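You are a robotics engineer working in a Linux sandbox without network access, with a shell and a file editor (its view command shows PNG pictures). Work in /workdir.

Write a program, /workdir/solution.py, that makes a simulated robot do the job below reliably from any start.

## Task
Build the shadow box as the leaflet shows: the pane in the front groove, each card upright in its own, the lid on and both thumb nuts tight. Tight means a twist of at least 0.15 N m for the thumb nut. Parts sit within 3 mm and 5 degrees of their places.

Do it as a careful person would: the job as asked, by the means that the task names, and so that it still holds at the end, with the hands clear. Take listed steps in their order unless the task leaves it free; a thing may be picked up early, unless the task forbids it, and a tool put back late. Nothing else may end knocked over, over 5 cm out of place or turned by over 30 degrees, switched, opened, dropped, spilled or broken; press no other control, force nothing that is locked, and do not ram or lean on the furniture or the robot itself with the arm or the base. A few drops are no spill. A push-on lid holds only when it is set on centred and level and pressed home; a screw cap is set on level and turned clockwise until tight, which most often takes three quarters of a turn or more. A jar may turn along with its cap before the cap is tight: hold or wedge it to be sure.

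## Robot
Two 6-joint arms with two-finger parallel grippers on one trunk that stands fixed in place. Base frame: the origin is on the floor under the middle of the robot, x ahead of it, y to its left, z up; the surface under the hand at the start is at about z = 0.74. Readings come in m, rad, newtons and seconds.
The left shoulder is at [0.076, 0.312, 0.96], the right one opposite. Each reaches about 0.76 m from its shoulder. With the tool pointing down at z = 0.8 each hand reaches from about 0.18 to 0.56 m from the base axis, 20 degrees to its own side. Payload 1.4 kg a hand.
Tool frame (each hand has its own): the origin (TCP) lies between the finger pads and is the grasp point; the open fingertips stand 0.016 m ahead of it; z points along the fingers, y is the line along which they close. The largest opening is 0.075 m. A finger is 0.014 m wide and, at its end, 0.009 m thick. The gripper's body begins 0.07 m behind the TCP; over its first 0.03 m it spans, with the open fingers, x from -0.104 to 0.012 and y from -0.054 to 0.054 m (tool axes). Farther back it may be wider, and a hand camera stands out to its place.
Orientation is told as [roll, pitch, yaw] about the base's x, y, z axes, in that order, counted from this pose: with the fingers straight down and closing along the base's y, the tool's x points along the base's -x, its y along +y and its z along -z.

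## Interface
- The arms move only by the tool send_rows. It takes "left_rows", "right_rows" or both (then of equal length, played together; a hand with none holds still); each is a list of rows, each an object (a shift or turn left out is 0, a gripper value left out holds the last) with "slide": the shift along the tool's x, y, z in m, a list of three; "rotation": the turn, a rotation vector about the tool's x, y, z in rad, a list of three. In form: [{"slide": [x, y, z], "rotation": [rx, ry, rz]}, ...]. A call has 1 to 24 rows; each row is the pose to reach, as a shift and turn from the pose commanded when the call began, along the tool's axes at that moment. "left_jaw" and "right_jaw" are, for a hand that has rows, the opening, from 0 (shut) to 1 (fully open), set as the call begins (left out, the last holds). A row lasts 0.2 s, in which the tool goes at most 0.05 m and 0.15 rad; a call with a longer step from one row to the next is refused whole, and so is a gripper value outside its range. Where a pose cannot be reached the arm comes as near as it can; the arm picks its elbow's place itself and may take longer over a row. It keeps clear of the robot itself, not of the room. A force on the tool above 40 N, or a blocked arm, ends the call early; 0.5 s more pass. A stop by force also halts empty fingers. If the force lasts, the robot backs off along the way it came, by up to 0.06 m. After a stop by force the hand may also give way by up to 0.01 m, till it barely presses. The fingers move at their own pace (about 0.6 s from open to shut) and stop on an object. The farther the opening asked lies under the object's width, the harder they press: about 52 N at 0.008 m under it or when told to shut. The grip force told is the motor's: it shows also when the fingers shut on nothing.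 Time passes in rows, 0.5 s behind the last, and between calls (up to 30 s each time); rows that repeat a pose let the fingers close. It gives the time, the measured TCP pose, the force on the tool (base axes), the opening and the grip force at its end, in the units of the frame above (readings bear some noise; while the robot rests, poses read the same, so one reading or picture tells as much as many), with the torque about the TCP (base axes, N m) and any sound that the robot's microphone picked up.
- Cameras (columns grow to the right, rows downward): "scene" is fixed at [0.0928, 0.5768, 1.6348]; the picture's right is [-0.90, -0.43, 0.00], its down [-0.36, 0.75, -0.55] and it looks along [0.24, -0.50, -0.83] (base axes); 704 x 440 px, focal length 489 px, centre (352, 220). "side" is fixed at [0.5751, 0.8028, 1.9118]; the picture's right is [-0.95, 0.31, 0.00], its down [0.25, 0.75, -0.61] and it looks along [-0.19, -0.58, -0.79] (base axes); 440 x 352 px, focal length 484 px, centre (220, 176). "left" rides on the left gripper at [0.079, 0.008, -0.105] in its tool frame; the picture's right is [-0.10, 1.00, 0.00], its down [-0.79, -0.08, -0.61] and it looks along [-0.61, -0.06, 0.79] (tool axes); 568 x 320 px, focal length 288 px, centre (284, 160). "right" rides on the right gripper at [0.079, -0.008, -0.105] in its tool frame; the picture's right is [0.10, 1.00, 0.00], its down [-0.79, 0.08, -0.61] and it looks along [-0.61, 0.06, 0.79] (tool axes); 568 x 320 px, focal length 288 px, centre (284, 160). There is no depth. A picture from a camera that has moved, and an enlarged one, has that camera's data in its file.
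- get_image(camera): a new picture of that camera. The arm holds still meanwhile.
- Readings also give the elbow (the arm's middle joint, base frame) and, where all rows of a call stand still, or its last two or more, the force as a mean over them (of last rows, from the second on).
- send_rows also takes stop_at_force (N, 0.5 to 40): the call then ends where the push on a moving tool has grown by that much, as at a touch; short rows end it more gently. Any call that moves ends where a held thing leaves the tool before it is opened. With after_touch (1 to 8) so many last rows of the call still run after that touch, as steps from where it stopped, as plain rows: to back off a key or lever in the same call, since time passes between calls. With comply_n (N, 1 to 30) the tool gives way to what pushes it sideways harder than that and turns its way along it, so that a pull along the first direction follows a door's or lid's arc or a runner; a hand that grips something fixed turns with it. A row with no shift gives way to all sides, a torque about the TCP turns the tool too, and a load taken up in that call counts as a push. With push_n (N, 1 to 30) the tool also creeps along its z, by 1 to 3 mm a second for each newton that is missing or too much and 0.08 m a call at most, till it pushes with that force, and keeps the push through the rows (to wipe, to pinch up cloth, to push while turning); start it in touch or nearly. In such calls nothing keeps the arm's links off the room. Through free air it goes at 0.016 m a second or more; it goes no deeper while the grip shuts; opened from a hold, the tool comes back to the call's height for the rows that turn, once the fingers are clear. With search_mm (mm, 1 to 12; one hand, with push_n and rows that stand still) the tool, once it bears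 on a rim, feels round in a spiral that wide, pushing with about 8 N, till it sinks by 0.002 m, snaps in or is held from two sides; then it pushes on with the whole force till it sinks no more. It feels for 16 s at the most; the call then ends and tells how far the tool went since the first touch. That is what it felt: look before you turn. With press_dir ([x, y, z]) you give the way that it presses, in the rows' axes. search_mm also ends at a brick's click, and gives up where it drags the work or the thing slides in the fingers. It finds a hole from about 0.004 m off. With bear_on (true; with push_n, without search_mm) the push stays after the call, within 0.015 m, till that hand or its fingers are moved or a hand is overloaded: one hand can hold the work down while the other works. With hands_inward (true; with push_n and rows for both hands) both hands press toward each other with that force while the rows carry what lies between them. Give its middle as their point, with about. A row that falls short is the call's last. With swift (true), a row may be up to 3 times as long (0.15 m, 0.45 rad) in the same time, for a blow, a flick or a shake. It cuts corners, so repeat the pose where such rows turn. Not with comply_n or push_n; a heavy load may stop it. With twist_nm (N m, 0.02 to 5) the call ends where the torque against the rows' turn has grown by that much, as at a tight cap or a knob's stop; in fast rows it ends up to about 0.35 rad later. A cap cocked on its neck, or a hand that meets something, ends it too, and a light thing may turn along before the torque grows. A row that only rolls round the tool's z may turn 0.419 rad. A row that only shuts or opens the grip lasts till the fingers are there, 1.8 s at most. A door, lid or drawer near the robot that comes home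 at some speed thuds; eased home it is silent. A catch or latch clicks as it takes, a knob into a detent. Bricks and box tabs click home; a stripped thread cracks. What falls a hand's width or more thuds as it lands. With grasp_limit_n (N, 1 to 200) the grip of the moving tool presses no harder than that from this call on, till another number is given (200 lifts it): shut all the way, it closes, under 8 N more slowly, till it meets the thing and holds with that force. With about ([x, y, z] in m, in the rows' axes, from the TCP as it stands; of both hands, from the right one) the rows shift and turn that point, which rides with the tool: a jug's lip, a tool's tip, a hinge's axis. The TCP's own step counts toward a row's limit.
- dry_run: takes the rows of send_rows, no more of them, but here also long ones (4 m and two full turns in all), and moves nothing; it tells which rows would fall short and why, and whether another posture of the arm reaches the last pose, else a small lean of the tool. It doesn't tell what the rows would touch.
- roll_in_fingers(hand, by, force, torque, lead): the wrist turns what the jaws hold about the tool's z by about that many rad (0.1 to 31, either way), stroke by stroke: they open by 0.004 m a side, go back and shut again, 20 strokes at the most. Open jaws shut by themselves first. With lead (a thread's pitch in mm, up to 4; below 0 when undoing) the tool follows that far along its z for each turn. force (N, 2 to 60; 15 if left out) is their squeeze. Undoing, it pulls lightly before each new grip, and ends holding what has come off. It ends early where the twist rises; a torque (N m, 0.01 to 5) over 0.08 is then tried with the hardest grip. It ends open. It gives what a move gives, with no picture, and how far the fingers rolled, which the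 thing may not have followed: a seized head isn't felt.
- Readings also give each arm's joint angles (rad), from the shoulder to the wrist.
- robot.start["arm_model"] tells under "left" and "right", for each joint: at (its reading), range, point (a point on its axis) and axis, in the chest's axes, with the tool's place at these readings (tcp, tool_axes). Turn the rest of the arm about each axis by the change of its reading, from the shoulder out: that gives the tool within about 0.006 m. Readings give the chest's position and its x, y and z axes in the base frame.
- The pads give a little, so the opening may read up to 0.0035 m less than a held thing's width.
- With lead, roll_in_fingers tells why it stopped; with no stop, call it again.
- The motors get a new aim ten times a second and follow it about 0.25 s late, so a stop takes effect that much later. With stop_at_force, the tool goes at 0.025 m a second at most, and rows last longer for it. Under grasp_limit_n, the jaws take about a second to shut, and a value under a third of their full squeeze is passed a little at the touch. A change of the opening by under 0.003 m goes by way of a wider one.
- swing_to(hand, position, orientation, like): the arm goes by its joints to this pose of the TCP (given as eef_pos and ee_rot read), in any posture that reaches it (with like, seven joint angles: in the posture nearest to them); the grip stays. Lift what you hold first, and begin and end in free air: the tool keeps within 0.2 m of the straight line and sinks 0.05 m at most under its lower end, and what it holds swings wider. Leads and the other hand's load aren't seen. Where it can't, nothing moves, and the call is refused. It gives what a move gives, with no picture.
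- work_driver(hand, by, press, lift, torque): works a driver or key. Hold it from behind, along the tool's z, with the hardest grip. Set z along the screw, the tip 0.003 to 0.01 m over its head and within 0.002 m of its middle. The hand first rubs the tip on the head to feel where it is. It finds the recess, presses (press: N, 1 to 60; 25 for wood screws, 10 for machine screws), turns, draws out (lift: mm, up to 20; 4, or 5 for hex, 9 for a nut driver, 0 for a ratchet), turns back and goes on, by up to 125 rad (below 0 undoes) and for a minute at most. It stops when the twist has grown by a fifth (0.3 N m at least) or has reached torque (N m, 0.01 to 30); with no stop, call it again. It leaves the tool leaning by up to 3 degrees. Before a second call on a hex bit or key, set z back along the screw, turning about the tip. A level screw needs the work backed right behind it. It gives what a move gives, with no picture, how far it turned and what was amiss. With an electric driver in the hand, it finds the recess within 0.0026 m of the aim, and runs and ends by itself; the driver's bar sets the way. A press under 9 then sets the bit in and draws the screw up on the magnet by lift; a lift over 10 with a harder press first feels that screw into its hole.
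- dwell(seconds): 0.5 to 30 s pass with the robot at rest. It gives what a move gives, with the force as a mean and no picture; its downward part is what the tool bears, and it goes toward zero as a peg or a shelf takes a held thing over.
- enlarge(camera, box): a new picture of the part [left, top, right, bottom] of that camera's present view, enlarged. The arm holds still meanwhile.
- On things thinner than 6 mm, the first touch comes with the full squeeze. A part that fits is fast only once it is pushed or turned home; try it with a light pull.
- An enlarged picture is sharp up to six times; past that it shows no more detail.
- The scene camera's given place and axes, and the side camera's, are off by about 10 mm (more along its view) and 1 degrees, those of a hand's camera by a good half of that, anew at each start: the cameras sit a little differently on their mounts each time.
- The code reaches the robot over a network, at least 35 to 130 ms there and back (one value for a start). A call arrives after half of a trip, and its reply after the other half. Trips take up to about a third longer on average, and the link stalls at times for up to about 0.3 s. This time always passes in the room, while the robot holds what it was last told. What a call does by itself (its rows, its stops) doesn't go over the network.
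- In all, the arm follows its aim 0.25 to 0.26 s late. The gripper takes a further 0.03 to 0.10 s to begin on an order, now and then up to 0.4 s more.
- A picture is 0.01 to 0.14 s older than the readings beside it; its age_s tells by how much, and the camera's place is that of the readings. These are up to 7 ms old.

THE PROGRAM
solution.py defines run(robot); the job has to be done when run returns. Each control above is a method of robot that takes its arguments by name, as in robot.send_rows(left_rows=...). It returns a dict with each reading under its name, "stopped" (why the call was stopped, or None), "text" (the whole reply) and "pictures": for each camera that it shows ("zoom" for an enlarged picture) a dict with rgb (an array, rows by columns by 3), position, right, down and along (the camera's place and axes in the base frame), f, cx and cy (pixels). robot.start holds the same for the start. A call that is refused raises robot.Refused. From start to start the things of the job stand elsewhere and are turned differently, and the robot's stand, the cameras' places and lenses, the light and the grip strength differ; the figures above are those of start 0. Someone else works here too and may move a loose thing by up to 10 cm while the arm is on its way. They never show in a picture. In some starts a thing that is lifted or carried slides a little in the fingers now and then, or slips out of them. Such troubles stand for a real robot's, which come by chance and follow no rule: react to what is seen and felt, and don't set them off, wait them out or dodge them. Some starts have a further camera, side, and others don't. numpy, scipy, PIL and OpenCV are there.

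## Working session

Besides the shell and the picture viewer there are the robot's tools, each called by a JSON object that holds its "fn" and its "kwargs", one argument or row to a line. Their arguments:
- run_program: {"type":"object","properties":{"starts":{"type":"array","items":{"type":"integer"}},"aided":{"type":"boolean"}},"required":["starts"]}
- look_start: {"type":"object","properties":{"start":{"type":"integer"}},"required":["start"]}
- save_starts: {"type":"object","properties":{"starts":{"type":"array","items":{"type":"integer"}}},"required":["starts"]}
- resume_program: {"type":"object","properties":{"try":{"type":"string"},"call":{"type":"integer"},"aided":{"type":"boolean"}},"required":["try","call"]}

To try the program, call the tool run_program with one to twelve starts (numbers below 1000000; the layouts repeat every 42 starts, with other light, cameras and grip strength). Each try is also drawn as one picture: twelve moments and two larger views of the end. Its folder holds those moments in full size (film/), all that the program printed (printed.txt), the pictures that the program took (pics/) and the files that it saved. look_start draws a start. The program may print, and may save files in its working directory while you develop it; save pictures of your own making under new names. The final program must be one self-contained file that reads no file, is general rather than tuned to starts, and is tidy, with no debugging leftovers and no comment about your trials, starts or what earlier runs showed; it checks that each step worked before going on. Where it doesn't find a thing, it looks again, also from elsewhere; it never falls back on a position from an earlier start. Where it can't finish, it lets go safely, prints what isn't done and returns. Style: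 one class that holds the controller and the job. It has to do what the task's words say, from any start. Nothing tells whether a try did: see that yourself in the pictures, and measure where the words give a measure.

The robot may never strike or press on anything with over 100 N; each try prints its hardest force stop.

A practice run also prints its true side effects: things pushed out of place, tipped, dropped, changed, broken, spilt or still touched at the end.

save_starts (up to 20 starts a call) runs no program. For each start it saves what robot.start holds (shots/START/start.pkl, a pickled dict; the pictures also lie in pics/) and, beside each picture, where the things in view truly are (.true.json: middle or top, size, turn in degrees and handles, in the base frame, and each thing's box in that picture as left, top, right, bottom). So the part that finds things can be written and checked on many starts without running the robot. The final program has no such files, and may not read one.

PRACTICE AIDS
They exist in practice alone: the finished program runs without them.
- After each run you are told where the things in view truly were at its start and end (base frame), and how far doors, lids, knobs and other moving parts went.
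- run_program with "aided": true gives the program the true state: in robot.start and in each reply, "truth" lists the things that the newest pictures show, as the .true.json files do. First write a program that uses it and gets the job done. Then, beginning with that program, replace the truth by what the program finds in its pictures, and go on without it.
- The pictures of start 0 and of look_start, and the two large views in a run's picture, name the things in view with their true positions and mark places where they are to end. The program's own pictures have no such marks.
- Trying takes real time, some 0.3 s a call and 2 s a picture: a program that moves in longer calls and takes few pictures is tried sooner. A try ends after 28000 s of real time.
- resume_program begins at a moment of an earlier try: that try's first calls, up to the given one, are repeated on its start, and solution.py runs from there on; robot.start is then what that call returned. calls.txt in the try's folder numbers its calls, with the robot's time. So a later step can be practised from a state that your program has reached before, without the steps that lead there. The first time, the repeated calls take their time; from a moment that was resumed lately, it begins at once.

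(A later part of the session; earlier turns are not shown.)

View /workdir/tmp/a.png

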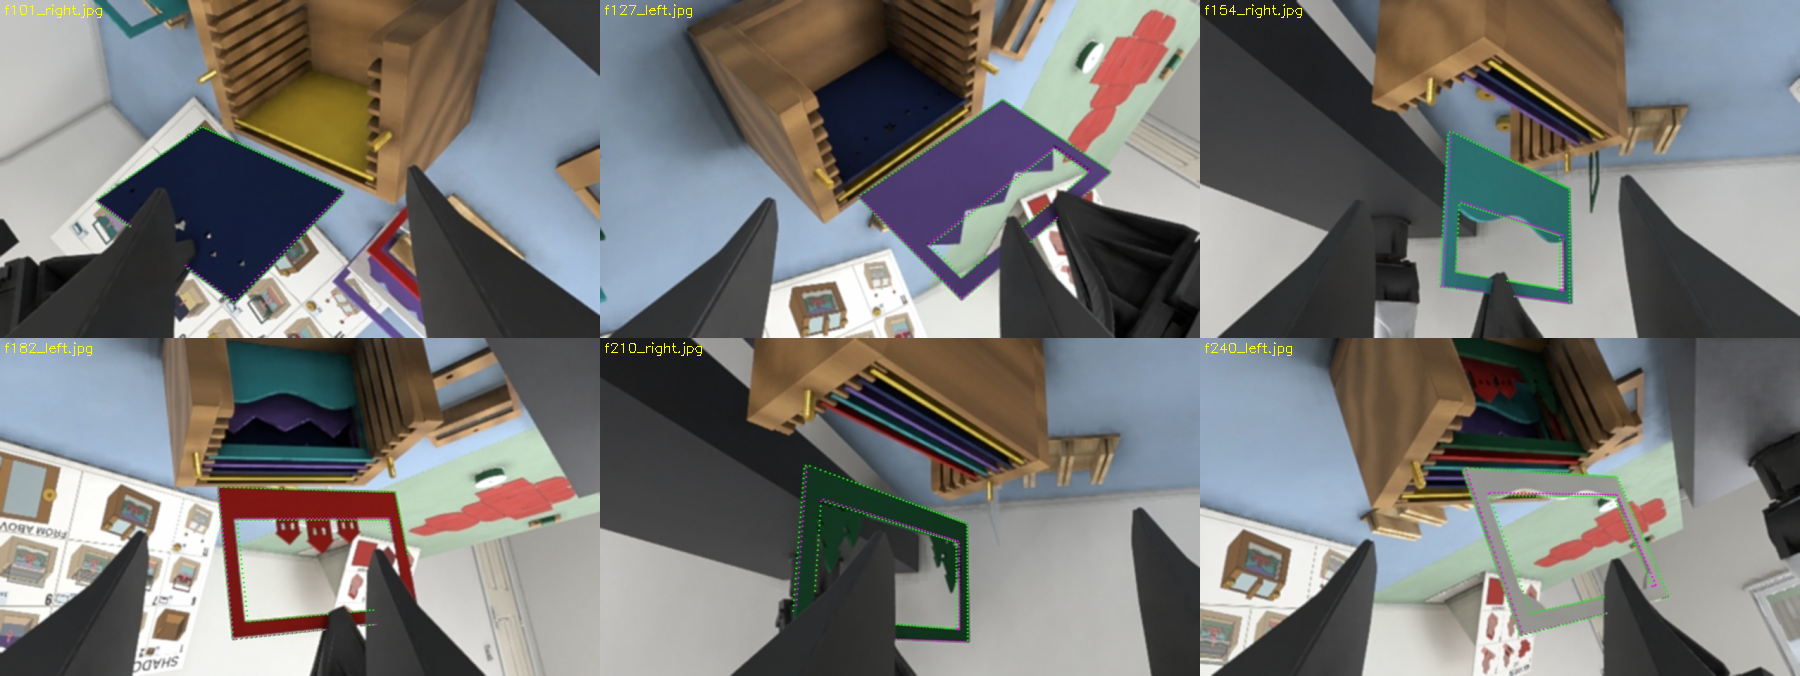

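```bash
cd /workdir && wc -l src/*.py tmp/debug.py tmp/main.py && cat mk.sh && cat src/a_head.py src/b_arm.py src/c_shapes.py
```

```text
  100 src/a_head.py
   49 src/b_arm.py
  101 src/c_shapes.py
  112 src/d_parts.py
   38 src/d_zgrips.py
  225 src/e_vision.py
   78 src/f_space.py
  221 src/g_motion.py
  263 src/h_sight.py
  119 src/i_plan.py
  409 src/j_job.py
  131 tmp/debug.py
    2 tmp/main.py
 1848 total
#!/bin/bash
# mk.sh [main-file]: development build
cat src/*.py tmp/debug.py ${1:-tmp/main.py} > solution.py && python -c "import solution"
"""Builds the shadow box: eight sheets from back to front, the lid, two thumb nuts.

Things are found by fitting the edges of their known shapes to the pictures: roughly in
the fixed camera, then closely in the hand cameras, relative to the fingers.
"""
import itertools
from contextlib import suppress
from types import SimpleNamespace

import cv2
import numpy as np
from scipy.optimize import least_squares, linear_sum_assignment
from scipy.sparse.csgraph import dijkstra
from scipy.spatial import ConvexHull
from scipy.spatial.transform import Rotation

MM = 0.001
DEG = np.pi / 180
TABLE = 0.74


# ---------------------------------------------------------------- poses (4 x 4 matrices)

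def shift(x=0.0, y=0.0, z=0.0):
    offset = np.stack(np.broadcast_arrays(x, y, z), -1)
    pose = np.tile(np.eye(4), offset.shape[:-1] + (1, 1))
    pose[..., :3, 3] = offset
    return pose


def turn(x=0.0, y=0.0, z=0.0):
    vector = np.stack(np.broadcast_arrays(x, y, z), -1)
    pose = np.tile(np.eye(4), vector.shape[:-1] + (1, 1))
    pose[..., :3, :3] = Rotation.from_rotvec(vector.reshape(-1, 3)).as_matrix().reshape(vector.shape + (3,))
    return pose


def inverse(pose):
    back = pose.copy()
    back[..., :3, :3] = np.swapaxes(pose[..., :3, :3], -1, -2)
    back[..., :3, 3:] = -back[..., :3, :3] @ pose[..., :3, 3:]
    return back


def apply(pose, points):
    moved = np.asarray(points) @ np.swapaxes(pose[..., :3, :3], -1, -2)
    return moved + (pose[..., None, :3, 3] if pose.ndim > 2 else pose[:3, 3])


def step_pose(step):
    return shift(*step[:3]) @ turn(*step[3:])


def step_between(a, b):
    """Shift and rotation vector that lead from pose a to pose b, in a's axes."""
    rel = inverse(a) @ b
    return np.r_[rel[:3, 3], Rotation.from_matrix(rel[:3, :3]).as_rotvec()]


def along(a, b, shares):
    """Poses on the straight way from a to b."""
    step = np.multiply.outer(step_between(a, b), shares)
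    return a @ shift(*step[:3]) @ turn(*step[3:])


def gap(a, b):
    step = step_between(a, b)
    return np.linalg.norm(step[:3]), np.linalg.norm(step[3:])


def close(a, b):
    distance, angle = gap(a, b)
    return distance < 0.022 and angle < 0.2


def standing(x, y, yaw, z=TABLE):
    return shift(x, y, z) @ turn(z=yaw)


def yaw_of(pose):
    return np.arctan2(pose[..., 1, 0], pose[..., 0, 0])


def level(pose):
    return standing(pose[0, 3], pose[1, 3], yaw_of(pose))


def wrap(angle, period=2 * np.pi):
    return (angle + period / 2) % period - period / 2


def grid(*axes):
    return np.stack(np.meshgrid(*axes, indexing='ij'), -1).reshape(-1, len(axes))


SAME = np.eye(4)
DOWN = turn(y=np.pi)
FACINGS = turn(z=np.array([0, np.pi]))


# ---------------------------------------------------------------- the arms

SIDE = {'left': -1, 'right': 1}
OTHER = {'left': 'right', 'right': 'left'}
JOINT_LOW = np.array([-2.583, -1.536, 0.035, -1.536, 0.035, -2.059])
JOINT_HIGH = np.array([3.019, 2.059, 3.054, 1.536, 3.107, 2.059])
UPPER_ARM, FOREARM, WRIST_LINK = 0.264, np.hypot(0.06, 0.245), 0.074
FOREARM_BEND = np.arctan2(0.06, 0.245)
WRIST_TO_TCP = shift(0.044, 0, 0.1663)
CAMERA_POINT = np.array([0.079, 0, -0.105, 1])


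def shoulder(hand):
    return shift(0.06, -0.3 * SIDE[hand], 0.96)


def within_range(motors):
    return np.clip(motors, JOINT_LOW + 0.004, JOINT_HIGH - 0.004)


def link_poses(hand, joints):
    """Poses of the forearm (at the elbow), the wrist link and the tool."""
    q, side = np.moveaxis(np.asarray(joints), -1, 0), SIDE[hand]
    elbow = shoulder(hand) @ turn(z=side * q[0]) @ shift(0.02) @ turn(y=q[1]) @ shift(z=UPPER_ARM) @ turn(y=q[2])
    wrist = elbow @ shift(-0.06, 0, 0.245) @ turn(y=q[3])
    tool = wrist @ shift(z=WRIST_LINK) @ turn(x=side * (q[4] - np.pi / 2)) @ turn(z=side * q[5]) @ WRIST_TO_TCP
    return elbow, wrist, tool


def joints_for(hand, tool):
    """Joint angles for tool poses, and how far (0.1 m counts 1) the arm is from full stretch or its own column."""
    side, rows = SIDE[hand], np.moveaxis(tool[..., :3, :], -2, 0)
    x, y, z = (row @ inverse(WRIST_TO_TCP)[:, 3] - at for row, at in zip(rows, shoulder(hand)[:3, 3]))
    bearing = np.arctan2(y, x)
    cos, sin = np.cos(bearing)[..., None], np.sin(bearing)[..., None]
    outward, across = cos * rows[0] + sin * rows[1], cos * rows[1] - sin * rows[0]
    pitch = np.arctan2(outward[..., 2], rows[2][..., 2]) % (2 * np.pi)
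    swing = np.arcsin(np.clip(-across[..., 2], -1, 1))
    roll = np.arctan2(across[..., 0], across[..., 1])
    out, up = np.hypot(x, y) - 0.02 - WRIST_LINK * np.sin(pitch), z - WRIST_LINK * np.cos(pitch)
    span = np.hypot(out, up)
    bend = np.arccos(np.clip((span ** 2 - UPPER_ARM ** 2 - FOREARM ** 2) / (2 * UPPER_ARM * FOREARM), -1, 1))
    lift = np.arctan2(out, up) - np.arctan2(FOREARM * np.sin(bend), UPPER_ARM + FOREARM * np.cos(bend))
    bend = bend + FOREARM_BEND
    joints = np.stack([side * bearing, lift, bend, pitch - lift - bend, np.pi / 2 + side * swing, side * roll], -1)
    off_column = np.hypot(*(row @ CAMERA_POINT - at for row, at in zip(rows[:2], shoulder(hand)[:2, 3]))) - 0.075
    return joints, 10 * np.minimum(UPPER_ARM + FOREARM - span, off_column)


# ---------------------------------------------------------------- shapes (sizes in mm)

def block(xs, ys, zs):
    return grid(xs, ys, zs).astype(float)


def ring(radius, z, x=0.0, sides=24):
    angle = np.arange(sides) * 2 * np.pi / sides
    return np.c_[x + radius * np.cos(angle), radius * np.sin(angle), np.full(sides, z)]


def mirrored(solids):
    return solids + [np.asarray(solid) * [-1, 1, 1] for solid in solids]


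def facets(corners):
    """Planes and edges (two ends, two face normals) of a convex solid."""
    hull = ConvexHull(corners)
    planes, face = np.unique(hull.equations.round(6) + 0.0, axis=0, return_inverse=True)
    face = face.ravel()
    edges = [(*hull.points[np.delete(hull.simplices[i], k)], planes[face[i], :3], planes[face[j], :3])
             for i, others in enumerate(hull.neighbors) for k, j in enumerate(others)
             if face[i] < face[j]]
    return planes, edges


def hole_rim(x, z, radius):
    rim = ring(radius, z, x, 12)
    return [(a, b, np.array([0.0, 0.0, 1.0]), ([x, 0, z] - (a + b) / 2) / radius)
            for a, b in zip(rim, np.roll(rim, 1, 0))]


def spread_out(points, count):
    """The indices of so many of the points, each as far as can be from those before."""
    chosen, distance = [0], np.full(len(points), np.inf)
    while len(chosen) < min(count, len(points)):
        distance = np.minimum(distance, np.linalg.norm(points - points[chosen[-1]], axis=1))
        chosen.append(distance.argmax())
    return chosen


def sparse(points, count):
    return points[spread_out(points, count)]


def balls_in(low, high):
    """Centres and radii of balls that fill a block."""
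    radius = (high - low).min() / 2
    counts = 1 + np.ceil((high - low - 2.01 * radius) / max(1.4 * radius, 20 * MM)).astype(int)
    centres = grid(*[np.linspace(a + radius, b - radius, n) for a, b, n in zip(low, high, counts)])
    return np.c_[centres, np.full(len(centres), radius)]


def make_shape(solids, colour=None, rims=(), outside=(), spacing=4.0, glass=()):
    """Convex solids, points along those edges that stand free, and points in and around them."""
    parts = [facets(solid) for solid in solids]
    shape = SimpleNamespace(colour=colour, opaque=colour is not None, solids=[solid * MM for solid in solids],
                            planes=[planes * [1, 1, 1, MM] for planes, _ in parts],
                            outside=np.reshape(outside, (-1, 3)) * MM)
    shape.screens = shape.planes * shape.opaque + [facets(solid)[0] * [1, 1, 1, MM] for solid in glass]
    shape.low, shape.high = np.vstack(shape.solids).min(0), np.vstack(shape.solids).max(0)
    shape.bounds = [(s.min(0), s.max(0)) for s in shape.solids] if len(solids) < 6 else [(shape.low, shape.high)]
    shape.balls = np.vstack([balls_in(*bounds) for bounds in shape.bounds])
    cloud = np.random.default_rng(0).uniform(shape.low, shape.high, (3000, 3))
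    shape.inside = sparse(cloud[depth_in(shape, cloud) > 0], 48)
    rows = []
    for is_rim, edges in ((0, [e for _, edges in parts for e in edges]), (1, rims)):
        for a, b, first, second in edges:
            length = np.linalg.norm(b - a)
            count = max(1, round(length / spacing))
            rows += [np.r_[(a + (b - a) * (k + 0.5) / count) * MM, (b - a) / length, first, second, is_rim]
                     for k in range(count)]
    rows = np.array(rows)
    points, first, second = rows[:, :3], rows[:, 6:9], rows[:, 9:12]
    inward = -(first + second) / np.linalg.norm(first + second, axis=1)[:, None]
    touching = sum(depth_in(shape, points + 0.2 * MM * (normal + 0.5 * inward)) > 0 for normal in (first, second))
    rows = rows[(touching == 0) | (rows[:, 12] == 1)]
    shape.points, shape.along, shape.first, shape.second = np.split(rows[:, :12], 4, axis=1)
    shape.sharp = (shape.first * shape.second).sum(1) < 0.75
    return shape


def depth_in(shape, points):
    """How far inside the shape the points lie (below zero: outside)."""
    return np.max([-(points @ planes[:, :3].T + planes[:, 3]).max(-1) for planes in shape.planes], axis=0)


def hidden_by(shape, pose, eye, points):
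    """Whether the shape lies between the eye and each point."""
    local = inverse(pose)
    eye, lines = apply(local, eye), (points - eye) @ local[:3, :3].T
    hidden = np.zeros(len(points), bool)
    for planes in shape.screens:
        room = -(planes[:, :3] @ eye + planes[:, 3]) - 0.03 * MM
        rate = lines @ planes[:, :3].T
        with np.errstate(divide='ignore', invalid='ignore'):
            at = room / rate
        enter = np.where(rate < 0, at, 0).max(1)
        leave = np.where(rate >= 0, at, 1).min(1)
        hidden |= enter < np.minimum(leave, 1)
    return hidden
```

```bash
cd /workdir && cat src/d_parts.py src/d_zgrips.py
```

```text
# ---------------------------------------------------------------- the parts and the hand

# A colour: hue and its leeway (degrees), least and most saturation, least and most brightness.
WOOD = (-54, 14, 0.21, 1.1, 0, 300)
PALE_WOOD = (-58, 17, 0.13, 0.65, 35, 300)
BRASS = (-77, 11, 0.45, 1.3, 12, 300)
BLACK = (0, 200, -1, 0.2, -20, 120)
WHITE = (0, 200, -1, 0.1, 120, 300)
MAT = (136, 16, 0.11, 0.25, 60, 300)

# From the back groove to the front one: colour (none: clear), and the height of the part below its window.
SHEETS = {
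    'backing': ((-82, 11, 0.45, 1.4, 25, 300), 100),
    'sky': ((119, 15, 0.27, 1.0, -20, 150), 100),
    'mountain': ((67, 22, 0.22, 1.0, 10, 300), 60),
    'hill': ((179, 15, 0.25, 1.2, 10, 300), 44),
    'village': ((-4, 18, 0.4, 2.5, 0, 300), 22),
    'fir': ((-154, 16, 0.14, 1.2, -20, 200), 18),
    'snow': ((0, 200, -1, 0.09, 100, 300), 16),
    'pane': (None, 100),
}
BOX_TOP, BOX_FLOOR, STUD_X, STUD_TOP = 119.0, 18.0, 80.0, 136.0
LID_THICK, LID_TOP, NUT_HIGH, SHEET_HIGH, HOLDER_BASE = 8.0, 26.0, 14.0, 100.0, 6.0
GROOVES = 42.0 - 12.0 * np.arange(8)
SLOTS = np.array([-72.0, -24.0, 24.0, 72.0])
IN_SLOTS = shift(0, SLOTS * MM, HOLDER_BASE * MM)
HOLDERS = {'village holder': ('village', 'snow', 'mountain', 'backing'), 'pane holder': ('pane', 'fir', 'hill', 'sky')}
NUTS = ('first nut', 'second nut')
STEPS = (*SHEETS, 'lid', *NUTS)
TURNS = {'lid': 180, **dict.fromkeys(NUTS, 1)}


def box_shape():
    half = [np.vstack([block((71, 89), (-56, 56), (BOX_FLOOR, BOX_TOP - 5)), block((73.5, 89), (-56, 56), (BOX_TOP,))])]
    for near, far in zip(np.r_[GROOVES + 2, -56], np.r_[50.3, GROOVES - 2]):
        half.append(np.vstack([block((64.7, 71), (near, far), (BOX_FLOOR, BOX_TOP - 5)),
                               block((64.7, 73.5), (near + 2.55, far - 2.55), (BOX_TOP,))]))
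    return make_shape(mirrored(half) + [block((-89, 89), (-56, 56), (2, BOX_FLOOR)),
                                        block((-73.5, 73.5), (50.3, 56), (BOX_FLOOR, BOX_TOP)),
                                        block((-64.7, 64.7), (-56, -50.2), (BOX_FLOOR, 24.4))], WOOD)


def studs_shape():
    stud = np.vstack([ring(3, BOX_TOP, STUD_X, 12), ring(3, STUD_TOP - 1, STUD_X, 12), ring(2, STUD_TOP, STUD_X, 12)])
    return make_shape(mirrored([stud]), BRASS, spacing=3.0)


def lid_shape():
    bars = mirrored([block((66, 89), (-56, 56), (0, LID_THICK))])
    bars += [block((-66, 66), (48.2 * side, 56 * side), (0, LID_THICK)) for side in (-1, 1)]
    around = np.vstack([grid((-100, 100), (-30, 0, 30), (0,)), grid((-60, -20, 20, 60), (-68, 68), (0,)),
                        grid((-50, -35, 35, 50), (-30, -10, 10, 30), (3,))])
    return make_shape(bars + [block((-8, 8), (-47.5, 47.5), (5.5, LID_TOP))], WOOD,
                      hole_rim(STUD_X, LID_THICK, 4) + hole_rim(-STUD_X, LID_THICK, 4), around,
                      glass=[block((-66, 66), (-48.2, 48.2), (2, 5))])


def holder_shape():
    rails = [block((-45, 45), (y + 2 * side, y + 8 * side), (HOLDER_BASE, 28)) for y in SLOTS for side in (-1, 1)]
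    return make_shape([block((-45, 45), (-90, 90), (0, HOLDER_BASE))] + rails, PALE_WOOD)


def nut_shape():
    solids = [np.vstack([ring(12.7, 5), ring(12.7, NUT_HIGH)]), np.vstack([ring(8, 0, sides=12), ring(8, 5, sides=12)])]
    return make_shape(solids, BRASS, hole_rim(0, NUT_HIGH, 3.2), ring(26, 7, sides=40), spacing=2.0)


def sheet_shape(colour, foot):
    thick = (-1.5, 1.5)
    if foot == SHEET_HIGH:
        return make_shape([block((-70, 70), thick, (0, SHEET_HIGH))], colour, spacing=3.0)
    bars = mirrored([block((60, 70), thick, (0, SHEET_HIGH))])
    return make_shape(bars + [block((-60, 60), thick, z) for z in ((0, foot), (90, SHEET_HIGH))], colour, spacing=3.0)


def leaflet_shape():
    """The foot of the leaflet, which stands out against the mat."""
    mat = np.vstack([grid(np.linspace(-195, 195, 14), (-8, -16), (0,)), grid((-222, 222), (0, 8, 16), (0,))])
    return make_shape([np.vstack([block((-210, 210), (0, 3), (0,)), block((-210, 210), (25.5, 28.5), (70,))])],
                      WHITE, outside=mat, spacing=10.0)


def finger_shape(side):
    cuts = [block(x, (0, side * thick), (z,)) for z, x, thick in (
        (15, (-5.9, 6.2), 2.6), (-14.1, (-27.1, 8.3), 6.2), (-30, (-36.6, 9), 12), (-50, (-50.6, 9.9), 19.4),
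        (-57, (-69, 10.3), 21.5), (-70, (-100, 11), 21.5))]
    return make_shape([np.vstack(pair) for pair in zip(cuts, cuts[1:])], BLACK, spacing=2.0)


SHAPES = {name: sheet_shape(*look) for name, look in SHEETS.items()}
SHAPES.update(box=box_shape(), studs=studs_shape(), lid=lid_shape(), holder=holder_shape(), nut=nut_shape(),
              leaflet=leaflet_shape())
SEATED = {name: sheet_shape(colour, SHEET_HIGH) for name, (colour, _) in SHEETS.items()}
FINGERS = {side: finger_shape(side) for side in (-1, 1)}
# Blocks round the rest of the arm, each with the link that carries it (forearm, wrist, tool).
ARM = [(link, make_shape([block(*sides)], BLACK, spacing=100.0)) for link, sides in (
    (0, ((-90, 20), (-42, 42), (-52, 250))), (1, ((-100, 45), (-42, 42), (-45, 110))),
    (2, ((-104, 12), (-58, 58), (-100, -67))), (2, ((-82, -6), (-38, 38), (-166, -100))),
    (2, ((0, 105), (-22, 22), (-136, -92))))]
TRUNK = make_shape([block((-200, 160), (-430, 430), (790, 865))], BLACK, spacing=1000.0)
FINGER_BALLS = {side: np.c_[sparse(shape.points, 20), np.full(20, 3 * MM)] for side, shape in FINGERS.items()}


def fingers(opening):
    return [(shape, shift(y=side * opening / 2)) for side, shape in FINGERS.items()]


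def arm_parts(hand, joints, opening):
    links = link_poses(hand, joints)
    return [(shape, links[link]) for link, shape in ARM] + [(shape, links[2] @ at) for shape, at in fingers(opening)]


# ---------------------------------------------------------------- grips and seats

WIDEST, FINGERTIP = 75 * MM, 16 * MM


def pinches(walls, top, depth, spots, tilts):
    """Tool poses that pinch the top of walls which run along their x, each with how awkward it is."""
    wall, spot, flip, tilt = grid(range(len(walls)), np.array(spots) * MM, (0, np.pi), np.array(tilts) * DEG).T
    tips = walls[wall.astype(int)] @ shift(spot, 0, (top - depth) * MM) @ turn(z=flip) @ DOWN @ turn(y=tilt)
    return tips @ shift(z=-FINGERTIP), 20 * spot ** 2 + 0.09 * (tilt / abs(tilt).max()) ** 2


def make_kind(grips, widths, opening, seats=None, moves=None):
    """How a kind of thing is gripped, what the jaws then read, its seats in the box and its moves there."""
    return SimpleNamespace(grips=grips[0], awkward=grips[1], widths=np.array(widths) * MM, opening=opening * MM,
                           seats=seats, moves=moves)


SHEET_DEPTH, SHEET_DROP, SHEET_HOVER = 14.0, 17.0, 122.0
THREAD_START, PITCH, NUT_JAWS = 6.0, 1 * MM, 40 * MM
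TILTS, NUT_TILTS = (-42, -30, -20, -10, 0, 12), (0, 13, 23)
BOX_BOUNDS = SHAPES['box'].low, SHAPES['box'].high + [0, 0, (STUD_TOP - BOX_TOP) * MM]
BOX_WALLS = np.array([shift(y=53 * MM), *(FACINGS @ shift(77 * MM) @ turn(z=np.pi / 2))])
ROLLS = turn(z=np.arange(0, 360, 20) * DEG)
ON_NUT = shift(z=6.5 * MM + FINGERTIP) @ DOWN
ON_STUDS = shift(np.array([[-STUD_X], [STUD_X]]) * MM, 0, (BOX_TOP + LID_THICK) * MM)
KINDS = {name: make_kind(pinches(SAME[None], SHEET_HIGH, SHEET_DEPTH, (-50, -25, 0, 25, 50), TILTS), (0.9, 4.5), 34,
                         shift(0, groove * MM, BOX_FLOOR * MM) @ FACINGS, shift(z=np.array([SHEET_DROP, SHEET_HOVER]) * MM))
         for name, groove in zip(SHEETS, GROOVES)}
KINDS.update({name: make_kind(pinches(ROLLS[:len(ROLLS) // 2], NUT_HIGH, 10.5, (0,), NUT_TILTS), (21, 28), 44,
                              (ON_STUDS @ ROLLS).reshape(-1, 4, 4), np.array([*turn(z=np.array([-0.6, 0.6])), shift(z=0.03)]))
              for name in NUTS})
KINDS.update({name: make_kind(pinches(IN_SLOTS[:3], SHEET_HIGH, 20, (-30, 0, 30), TILTS), (0.9, 4.5), 34) for name in HOLDERS})
KINDS.update(box=make_kind(pinches(BOX_WALLS, BOX_TOP, 25, (-35, 0, 35), TILTS), (3, 27), 50),
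             lid=make_kind(pinches(turn(z=np.pi / 2)[None], LID_TOP, 16, (0,), TILTS), (12, 18), 44,
                           shift(z=BOX_TOP * MM) @ FACINGS, shift(z=np.array([0, 0.035]))))
```

```bash
cd /workdir && cat src/e_vision.py src/f_space.py
```

```text
# ---------------------------------------------------------------- pictures

def chroma(rgb):
    logs = np.log(np.asarray(rgb, np.float32) + 12)
    return logs[..., 0] - logs[..., 1], logs[..., 2] - logs[..., 1]


def white_balance(picture):
    """Channel gains that make the robot's dark parts grey."""
    rgb = cv2.blur(np.asarray(picture['rgb'], np.float32), (5, 5)).reshape(-1, 3)
    dark = rgb[(rgb.mean(1) > 25) & (rgb.mean(1) < 75) & (np.hypot(*chroma(rgb)) < 0.25)]
    return np.float32(np.median(dark[:, 1:2] / dark, axis=0)) if len(dark) > 100 else np.ones(3, np.float32)


def likeness(colour, rgb):
    """From 0 to 1: how well pixels suit a colour. An overexposed pixel may be further off in hue."""
    hue, leeway, palest, deepest, darkest, brightest = colour
    red, blue = chroma(rgb)
    off = abs(wrap(np.degrees(np.arctan2(blue, red)) - hue, 360))
    depth, level, glare = np.hypot(red, blue), rgb.mean(-1), np.clip(rgb.max(-1) - 220, 0, 25)
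    room = [(leeway + glare - off) / 6, (depth - palest * (1 - glare / 80)) / 0.05, (deepest - depth) / 0.05,
            (level - darkest) / 20, (brightest - level) / 20]
    return np.clip(np.min(room, axis=0) + 0.5, 0, 1)


def tinted(inner, outer):
    """From 0 to 1: how much the inner pixels look like the outer ones under the pale blue veil of a clear sheet."""
    veil = inner - 0.72 * outer
    level, blue = veil.mean(-1), veil[..., 1:].mean(-1) - veil[..., 0]
    return np.clip(np.min([(level - 12) / 12, (95 - level) / 20, (blue - 2.5) / 4, (26 - blue) / 8], axis=0) + 0.5, 0, 1)


def camera_pose(picture):
    pose = shift(*picture['position'])
    pose[:3, :3] = Rotation.from_matrix(np.array([picture['right'], picture['down'], picture['along']]).T).as_matrix()
    return pose


def make_lens(picture, pose):
    return SimpleNamespace(pose=pose, f=picture['f'], centre=np.array([picture['cx'], picture['cy']]) - 0.5,
                           size=np.array(picture['rgb'].shape[1::-1]))


def make_view(picture, pose, gains):
    """A picture with its lens, its camera's pose, and the things that may block its sight."""
    image = cv2.GaussianBlur(np.asarray(picture['rgb'], np.float32) * gains, (0, 0), 0.7)
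    return SimpleNamespace(**vars(make_lens(picture, pose)), image=image, blockers=[], layers={})


def project(view, points):
    local = apply(inverse(view.pose), points)
    return local[..., :2] / np.maximum(local[..., 2:], 0.005) * view.f + view.centre


def rays(view, pixels):
    return np.c_[(pixels - view.centre) / view.f, np.ones(len(pixels))] @ view.pose[:3, :3].T


def in_frame(view, pixels, border=2):
    return ((pixels > border) & (pixels < view.size - 1 - border)).all(-1)


def sample(image, pixels):
    pixels = np.float32(pixels)
    return cv2.remap(image, pixels[..., 0], pixels[..., 1], cv2.INTER_LINEAR, borderMode=cv2.BORDER_REPLICATE)


def covered(view, things):
    """One where the opaque ones of these (shape, pose) lie in the picture, zero elsewhere."""
    mask = np.zeros(view.image.shape[:2], np.float32)
    for shape, pose in things:
        for solid in shape.solids if shape.opaque else ():
            if (apply(inverse(view.pose) @ pose, solid)[:, 2] > 0.005).all():
                cv2.fillConvexPoly(mask, cv2.convexHull(np.int32(project(view, apply(pose, solid)).round())), 1)
    return mask


def colour_score(views, parts, poses, probes=48):
    """From 0 to 1 for each pose: how well the parts' colours fill their outlines and stay within them."""
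    parts = [part for part in parts if part[0].opaque]
    within, around = np.zeros((2, len(poses), 2))
    for view in views:
        sight = 1 - covered(view, view.blockers)
        blur = 3 * MM * view.f / np.linalg.norm(poses[:, :3, 3].mean(0) - view.pose[:3, 3])
        cameras = np.float32((inverse(view.pose) @ poses)[:, :3])
        for shape, offset in parts:
            if shape.colour not in view.layers:
                view.layers[shape.colour] = cv2.GaussianBlur(likeness(shape.colour, view.image), (0, 0), blur)
            layers = np.pad(np.dstack([view.layers[shape.colour] * sight, sight]), ((1, 1), (1, 1), (0, 0)))
            points = apply(offset, np.vstack([shape.inside[:probes], shape.outside[::48 // probes]]))
            for batch in (slice(first, first + 20000) for first in range(0, len(poses), 20000)):
                local = cameras[batch] @ np.float32(np.c_[points, np.ones(len(points))].T)
                pixels = local[:, :2] * (view.f / np.maximum(local[:, 2:], 0.005)) + np.float32(view.centre[:, None] + 1)
                found = sample(layers, pixels.swapaxes(1, 2))
                within[batch] += found[:, :probes].sum(1)
                around[batch] += found[:, probes:].sum(1)
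    return within[:, 0] / (within[:, 1] + 0.4 * probes * len(parts) + 1e-9) * (1 - around[:, 0] / (around[:, 1] + 1))


def likely_poses(views, parts, poses, count):
    """The poses with the best colour scores; no two alike."""
    if len(poses) > 4000:
        poses = poses[np.argsort(-colour_score(views, parts, poses, 8))[:max(4000, len(poses) // 25)]]
    score, best = colour_score(views, parts, poses), []
    while len(best) < count and score.max() > 0:
        best.append(poses[score.argmax()])
        near = np.linalg.norm(poses[:, :3, 3] - best[-1][:3, 3], axis=1) < 20 * MM
        score[near & (poses[:, :3, 0] @ best[-1][:3, 0] > 0.94)] = -1
    return best


def visible_edges(view, shape, pose, blockers, rough=False, limit=600):
    """The shape's edge points that the view shows (rough: on its silhouette), with their outward normals."""
    eye = view.pose[:3, 3]
    sight = apply(inverse(pose), eye) - shape.points
    faces = [(normals * sight).sum(1) > 0 for normals in (shape.first, shape.second)]
    outline = faces[0] != faces[1]
    index = np.flatnonzero(outline | (faces[0] & shape.sharp))
    index = index[in_frame(view, project(view, apply(pose, shape.points[index])))]
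    points = shape.points[index]
    pixels = project(view, apply(pose, points))
    tangent = project(view, apply(pose, points + MM * shape.along[index])) - pixels
    normal = tangent[:, ::-1] * [1, -1] / np.maximum(np.linalg.norm(tangent, axis=1), 1e-9)[:, None]
    outward = project(view, apply(pose, points + MM * (shape.first + shape.second)[index])) - pixels
    normal *= np.where((outward * normal).sum(1) < 0, -1, 1)[:, None]
    column, row = np.clip(pixels + 2.5 * normal, 0, view.size - 1).round().astype(int).T
    border = outline[index] & (covered(view, [(shape, pose)])[row, column] == 0)
    keep = np.flatnonzero(border | (not rough))
    for other, where in blockers:
        keep = keep[~hidden_by(other, where, eye, apply(pose, points[keep]))]
    if len(keep) > limit:
        keep = keep[np.linspace(0, len(keep) - 1, limit).astype(int)]
    return SimpleNamespace(points=points[keep], pixels=pixels[keep], normal=normal[keep], border=border[keep],
                           outline=outline[index][keep], length=np.linalg.norm(tangent[keep], axis=1))


def edge_candidates(view, shape, edges, reach):
    """For each edge point, offsets along its normal and how clear an edge of the shape lies there."""
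    offsets = np.arange(-reach - 2.5, reach + 2.6, 0.5)
    line = edges.pixels[:, None] + offsets[None, :, None] * edges.normal[:, None]
    tangent = (edges.normal[:, ::-1] * [1, -1])[:, None]
    colours = sum(sample(view.image, line + k * tangent) for k in (-2, -1, 0, 1, 2)) / 5
    level = np.sqrt(colours[:, 1:-1].mean(-1) + 20) / 11
    slope = np.linalg.norm(colours[:, 2:] - colours[:, :-2], axis=-1) / level
    before, peak, after = slope[:, 3:-5], slope[:, 4:-4], slope[:, 5:-3]
    offsets = offsets[5:-5] + 0.25 * np.clip((before - after) / np.minimum(before + after - 2 * peak, -1e-6), -1, 1)
    if shape.opaque:
        alike = likeness(shape.colour, colours)
        inner, outer = np.maximum(alike[:, :-10], alike[:, 2:-8]), alike[:, 10:]
        suits = np.where(edges.outline[:, None], inner, np.minimum(inner, outer))
        suits = np.where(edges.border[:, None], inner * (1 - 0.75 * np.minimum(outer, alike[:, 8:-2])), suits)
    else:
        suits = np.where(edges.outline[:, None], tinted(colours[:, :-10], colours[:, 10:]), 0.5)
    clear = np.clip((peak - 1.5) / 5, 0, 1) * (peak > before) * (peak >= after) * suits
    return offsets, clear * (1 + 0.25 * np.log1p(peak / 10))


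def fit(views, parts, pose, sigma, reaches=(6, 4, 3, 2), prior=None):
    """Moves the pose of a rigid group of (shape, offset) till its edges lie on those in the views.

    sigma: how far it may stray from the prior, along and about its own axes. reaches: how far
    edges are sought in each round, in pixels. Gives the pose, the share of the visible edge
    points that are matched, their number, and how firmly the pose is held (as a matrix root).
    """
    prior = pose if prior is None else prior
    stiffness = np.diag(1 / np.square(sigma))
    for reach in reaches:
        sets, placed = [], [(shape, pose @ offset) for shape, offset in parts]
        for view, (shape, offset) in itertools.product(views, parts):
            edges = visible_edges(view, shape, pose @ offset, view.blockers + placed, reach > 3)
            if len(edges.points) > 3:
                edges.points = apply(offset, edges.points)
                sets.append((view, edges, *edge_candidates(view, shape, edges, reach)))
        if not sets:
            return SimpleNamespace(pose=pose, share=0.0, count=0, firm=np.sqrt(stiffness))
        for width in (0.7 * reach, 0.45 * reach, 0.3 * reach):
            normal_matrix, pull, matched = stiffness.copy(), stiffness @ step_between(pose, prior), []
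            for view, edges, offsets, clear in sets:
                local = apply(inverse(view.pose) @ pose, edges.points)
                moved = ((project(view, apply(pose, edges.points)) - edges.pixels) * edges.normal).sum(1)
                miss = offsets - moved[:, None]
                merit = clear / (1 + np.square(miss / width)) ** 2
                best = merit.argmax(1)[:, None]
                weight, error = (np.take_along_axis(a, best, 1)[:, 0] for a in (merit, miss))
                slope = np.c_[edges.normal, -(edges.normal * local[:, :2]).sum(1) / local[:, 2]] * view.f / local[:, 2:]
                slope = slope @ view.pose[:3, :3].T @ pose[:3, :3]
                rows = np.c_[slope, np.cross(edges.points, slope)]
                weight = weight / (2.0 * width) ** 2
                normal_matrix += rows.T @ (rows * weight[:, None])
                pull += rows.T @ (error * weight)
                matched.append((np.minimum(clear, 1) * np.exp(-0.5 * np.square(miss / 0.8))).max(1))
            pose = pose @ step_pose(np.linalg.solve(normal_matrix, pull))
    matched = np.concatenate(matched)
    spread = np.linalg.inv(normal_matrix) + np.diag(np.square([0.15 * MM] * 3 + [0.08 * DEG] * 3))
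    return SimpleNamespace(pose=pose, share=matched.mean(), count=matched.sum(),
                           firm=np.linalg.inv(np.linalg.cholesky(spread)))


def reconcile(near, far):
    """The poses of two things on which two views agree best, given both fits in each; the far camera may be anywhere."""
    fits = [*near, *far]

    def poses(x):
        first, second, third = (found.pose @ step_pose(step) for found, step in zip(fits, x.reshape(3, 6)))
        return first, second, third, third @ inverse(first) @ second

    def misses(x):
        return np.concatenate([found.firm @ step_between(found.pose, pose) for found, pose in zip(fits, poses(x))])

    return poses(least_squares(misses, np.zeros(18), x_scale=MM).x)[:2]


def best_of(fits):
    return max(fits, key=lambda found: found.count * found.share)


def clearly_better(found, other):
    """The first of two fits, unless the other one matches clearly more edges."""
    return other if other.count > 1.12 * found.count + 10 else found


def trusted(found):
    return found.share > 0.33 and found.count > 18


# ---------------------------------------------------------------- free space

def slab(xs, ys, zs):
    return SAME, *np.array([xs, ys, zs]).T


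def blocks_of(things):
    return [(pose, low, high) for shape, pose in things for low, high in shape.bounds]


def padded(blocks):
    return [(pose, low - 0.015, high + 0.015) for pose, low, high in blocks]


def moved_balls(pose, balls):
    centres = apply(pose, balls[:, :3])
    return np.concatenate([centres, np.broadcast_to(balls[:, 3:], centres.shape[:-1] + (1,))], -1)


def clearance(balls, blocks):
    """For each set of balls, the least distance to the blocks (below zero: inside one); 0.1 m at most."""
    least, balls = np.full(balls.shape[:-2], 0.1), np.float32(balls)
    for pose, low, high in blocks:
        local = (balls[..., :3] - np.float32(apply(pose, (low + high) / 2))) @ np.float32(pose[:3, :3])
        x, y, z = np.moveaxis(abs(local) - np.float32(high - low) / 2, -1, 0)
        outside = np.sqrt(np.maximum(x, 0) ** 2 + np.maximum(y, 0) ** 2 + np.maximum(z, 0) ** 2)
        inside = np.minimum(np.maximum(np.maximum(x, y), z), 0)
        least = np.minimum(least, (outside + inside - balls[..., 3]).min(-1, initial=0.1))
    return least


def in_sight(eyes, marks, blocks):
    """For each eye, the share of the marks that the blocks do not hide from it."""
    lines = marks[:, None] + (eyes[:, None, None] - marks[:, None]) * np.linspace(0.03, 0.8, 20)[:, None]
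    return (clearance(np.concatenate([lines, 0 * lines[..., :1]], -1), blocks) > 0).mean(1)


def arm_balls(hand, joints, opening, load=()):
    links = link_poses(hand, joints)
    sets = [(links[link], shape.balls) for link, shape in ARM]
    sets += [(links[2] @ shift(y=side * opening / 2), balls) for side, balls in FINGER_BALLS.items()]
    sets += [(links[2] @ offset, shape.balls) for shape, offset in load]
    return np.concatenate([moved_balls(*pair) for pair in sets], -2)


JOINT_LEVERS = np.array([0.45, 0.5, 0.4, 0.27, 0.2, 0.14])
PARKS = grid((-0.5, -0.25, 0, 0.25), (-0.45, -0.25), (0.9, 1.3, 1.6, 1.9), (1.0, 1.4), (np.pi / 2,), (0,))
DETOURS = grid((0,), (0, -0.12, -0.26, -0.5), (-0.2, 0, 0.25), (-0.25, 0, 0.2), (0,), (0,))


def joint_line(start, goal, step):
    return np.linspace(start, goal, 2 + int(joint_way(start, goal) / step))


def joint_way(a, b):
    return np.linalg.norm((a - b) * JOINT_LEVERS, axis=-1)


def find_route(start, goal, space, wanted):
    """Corners of a short way through joint space that keeps its distance; space gives that distance."""
    vias = np.vstack([end + DETOURS for end in (start, goal, (start + goal) / 2)])
    vias = vias[((vias > JOINT_LOW + 0.05) & (vias < JOINT_HIGH - 0.05)).all(1)]
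    nodes = np.vstack([start, goal, vias[space(vias) > 0.4 * wanted]])
    cost = joint_way(nodes[:, None], nodes) + 0.03
    tried = set()
    while True:
        before, corners = dijkstra(cost, indices=0, return_predecessors=True)[1], [1]
        while corners[0]:
            corners.insert(0, before[corners[0]])
        fresh = [leg for leg in zip(corners, corners[1:]) if leg not in tried]
        if not fresh:
            return nodes[corners]
        for leg in fresh:
            room = space(joint_line(*nodes[list(leg)], 0.012))
            cost[leg] += 0.03 * np.sum(np.maximum(1 - room / wanted, 0) ** 2 + 30 * (room < 0))
            tried.add(leg)
```

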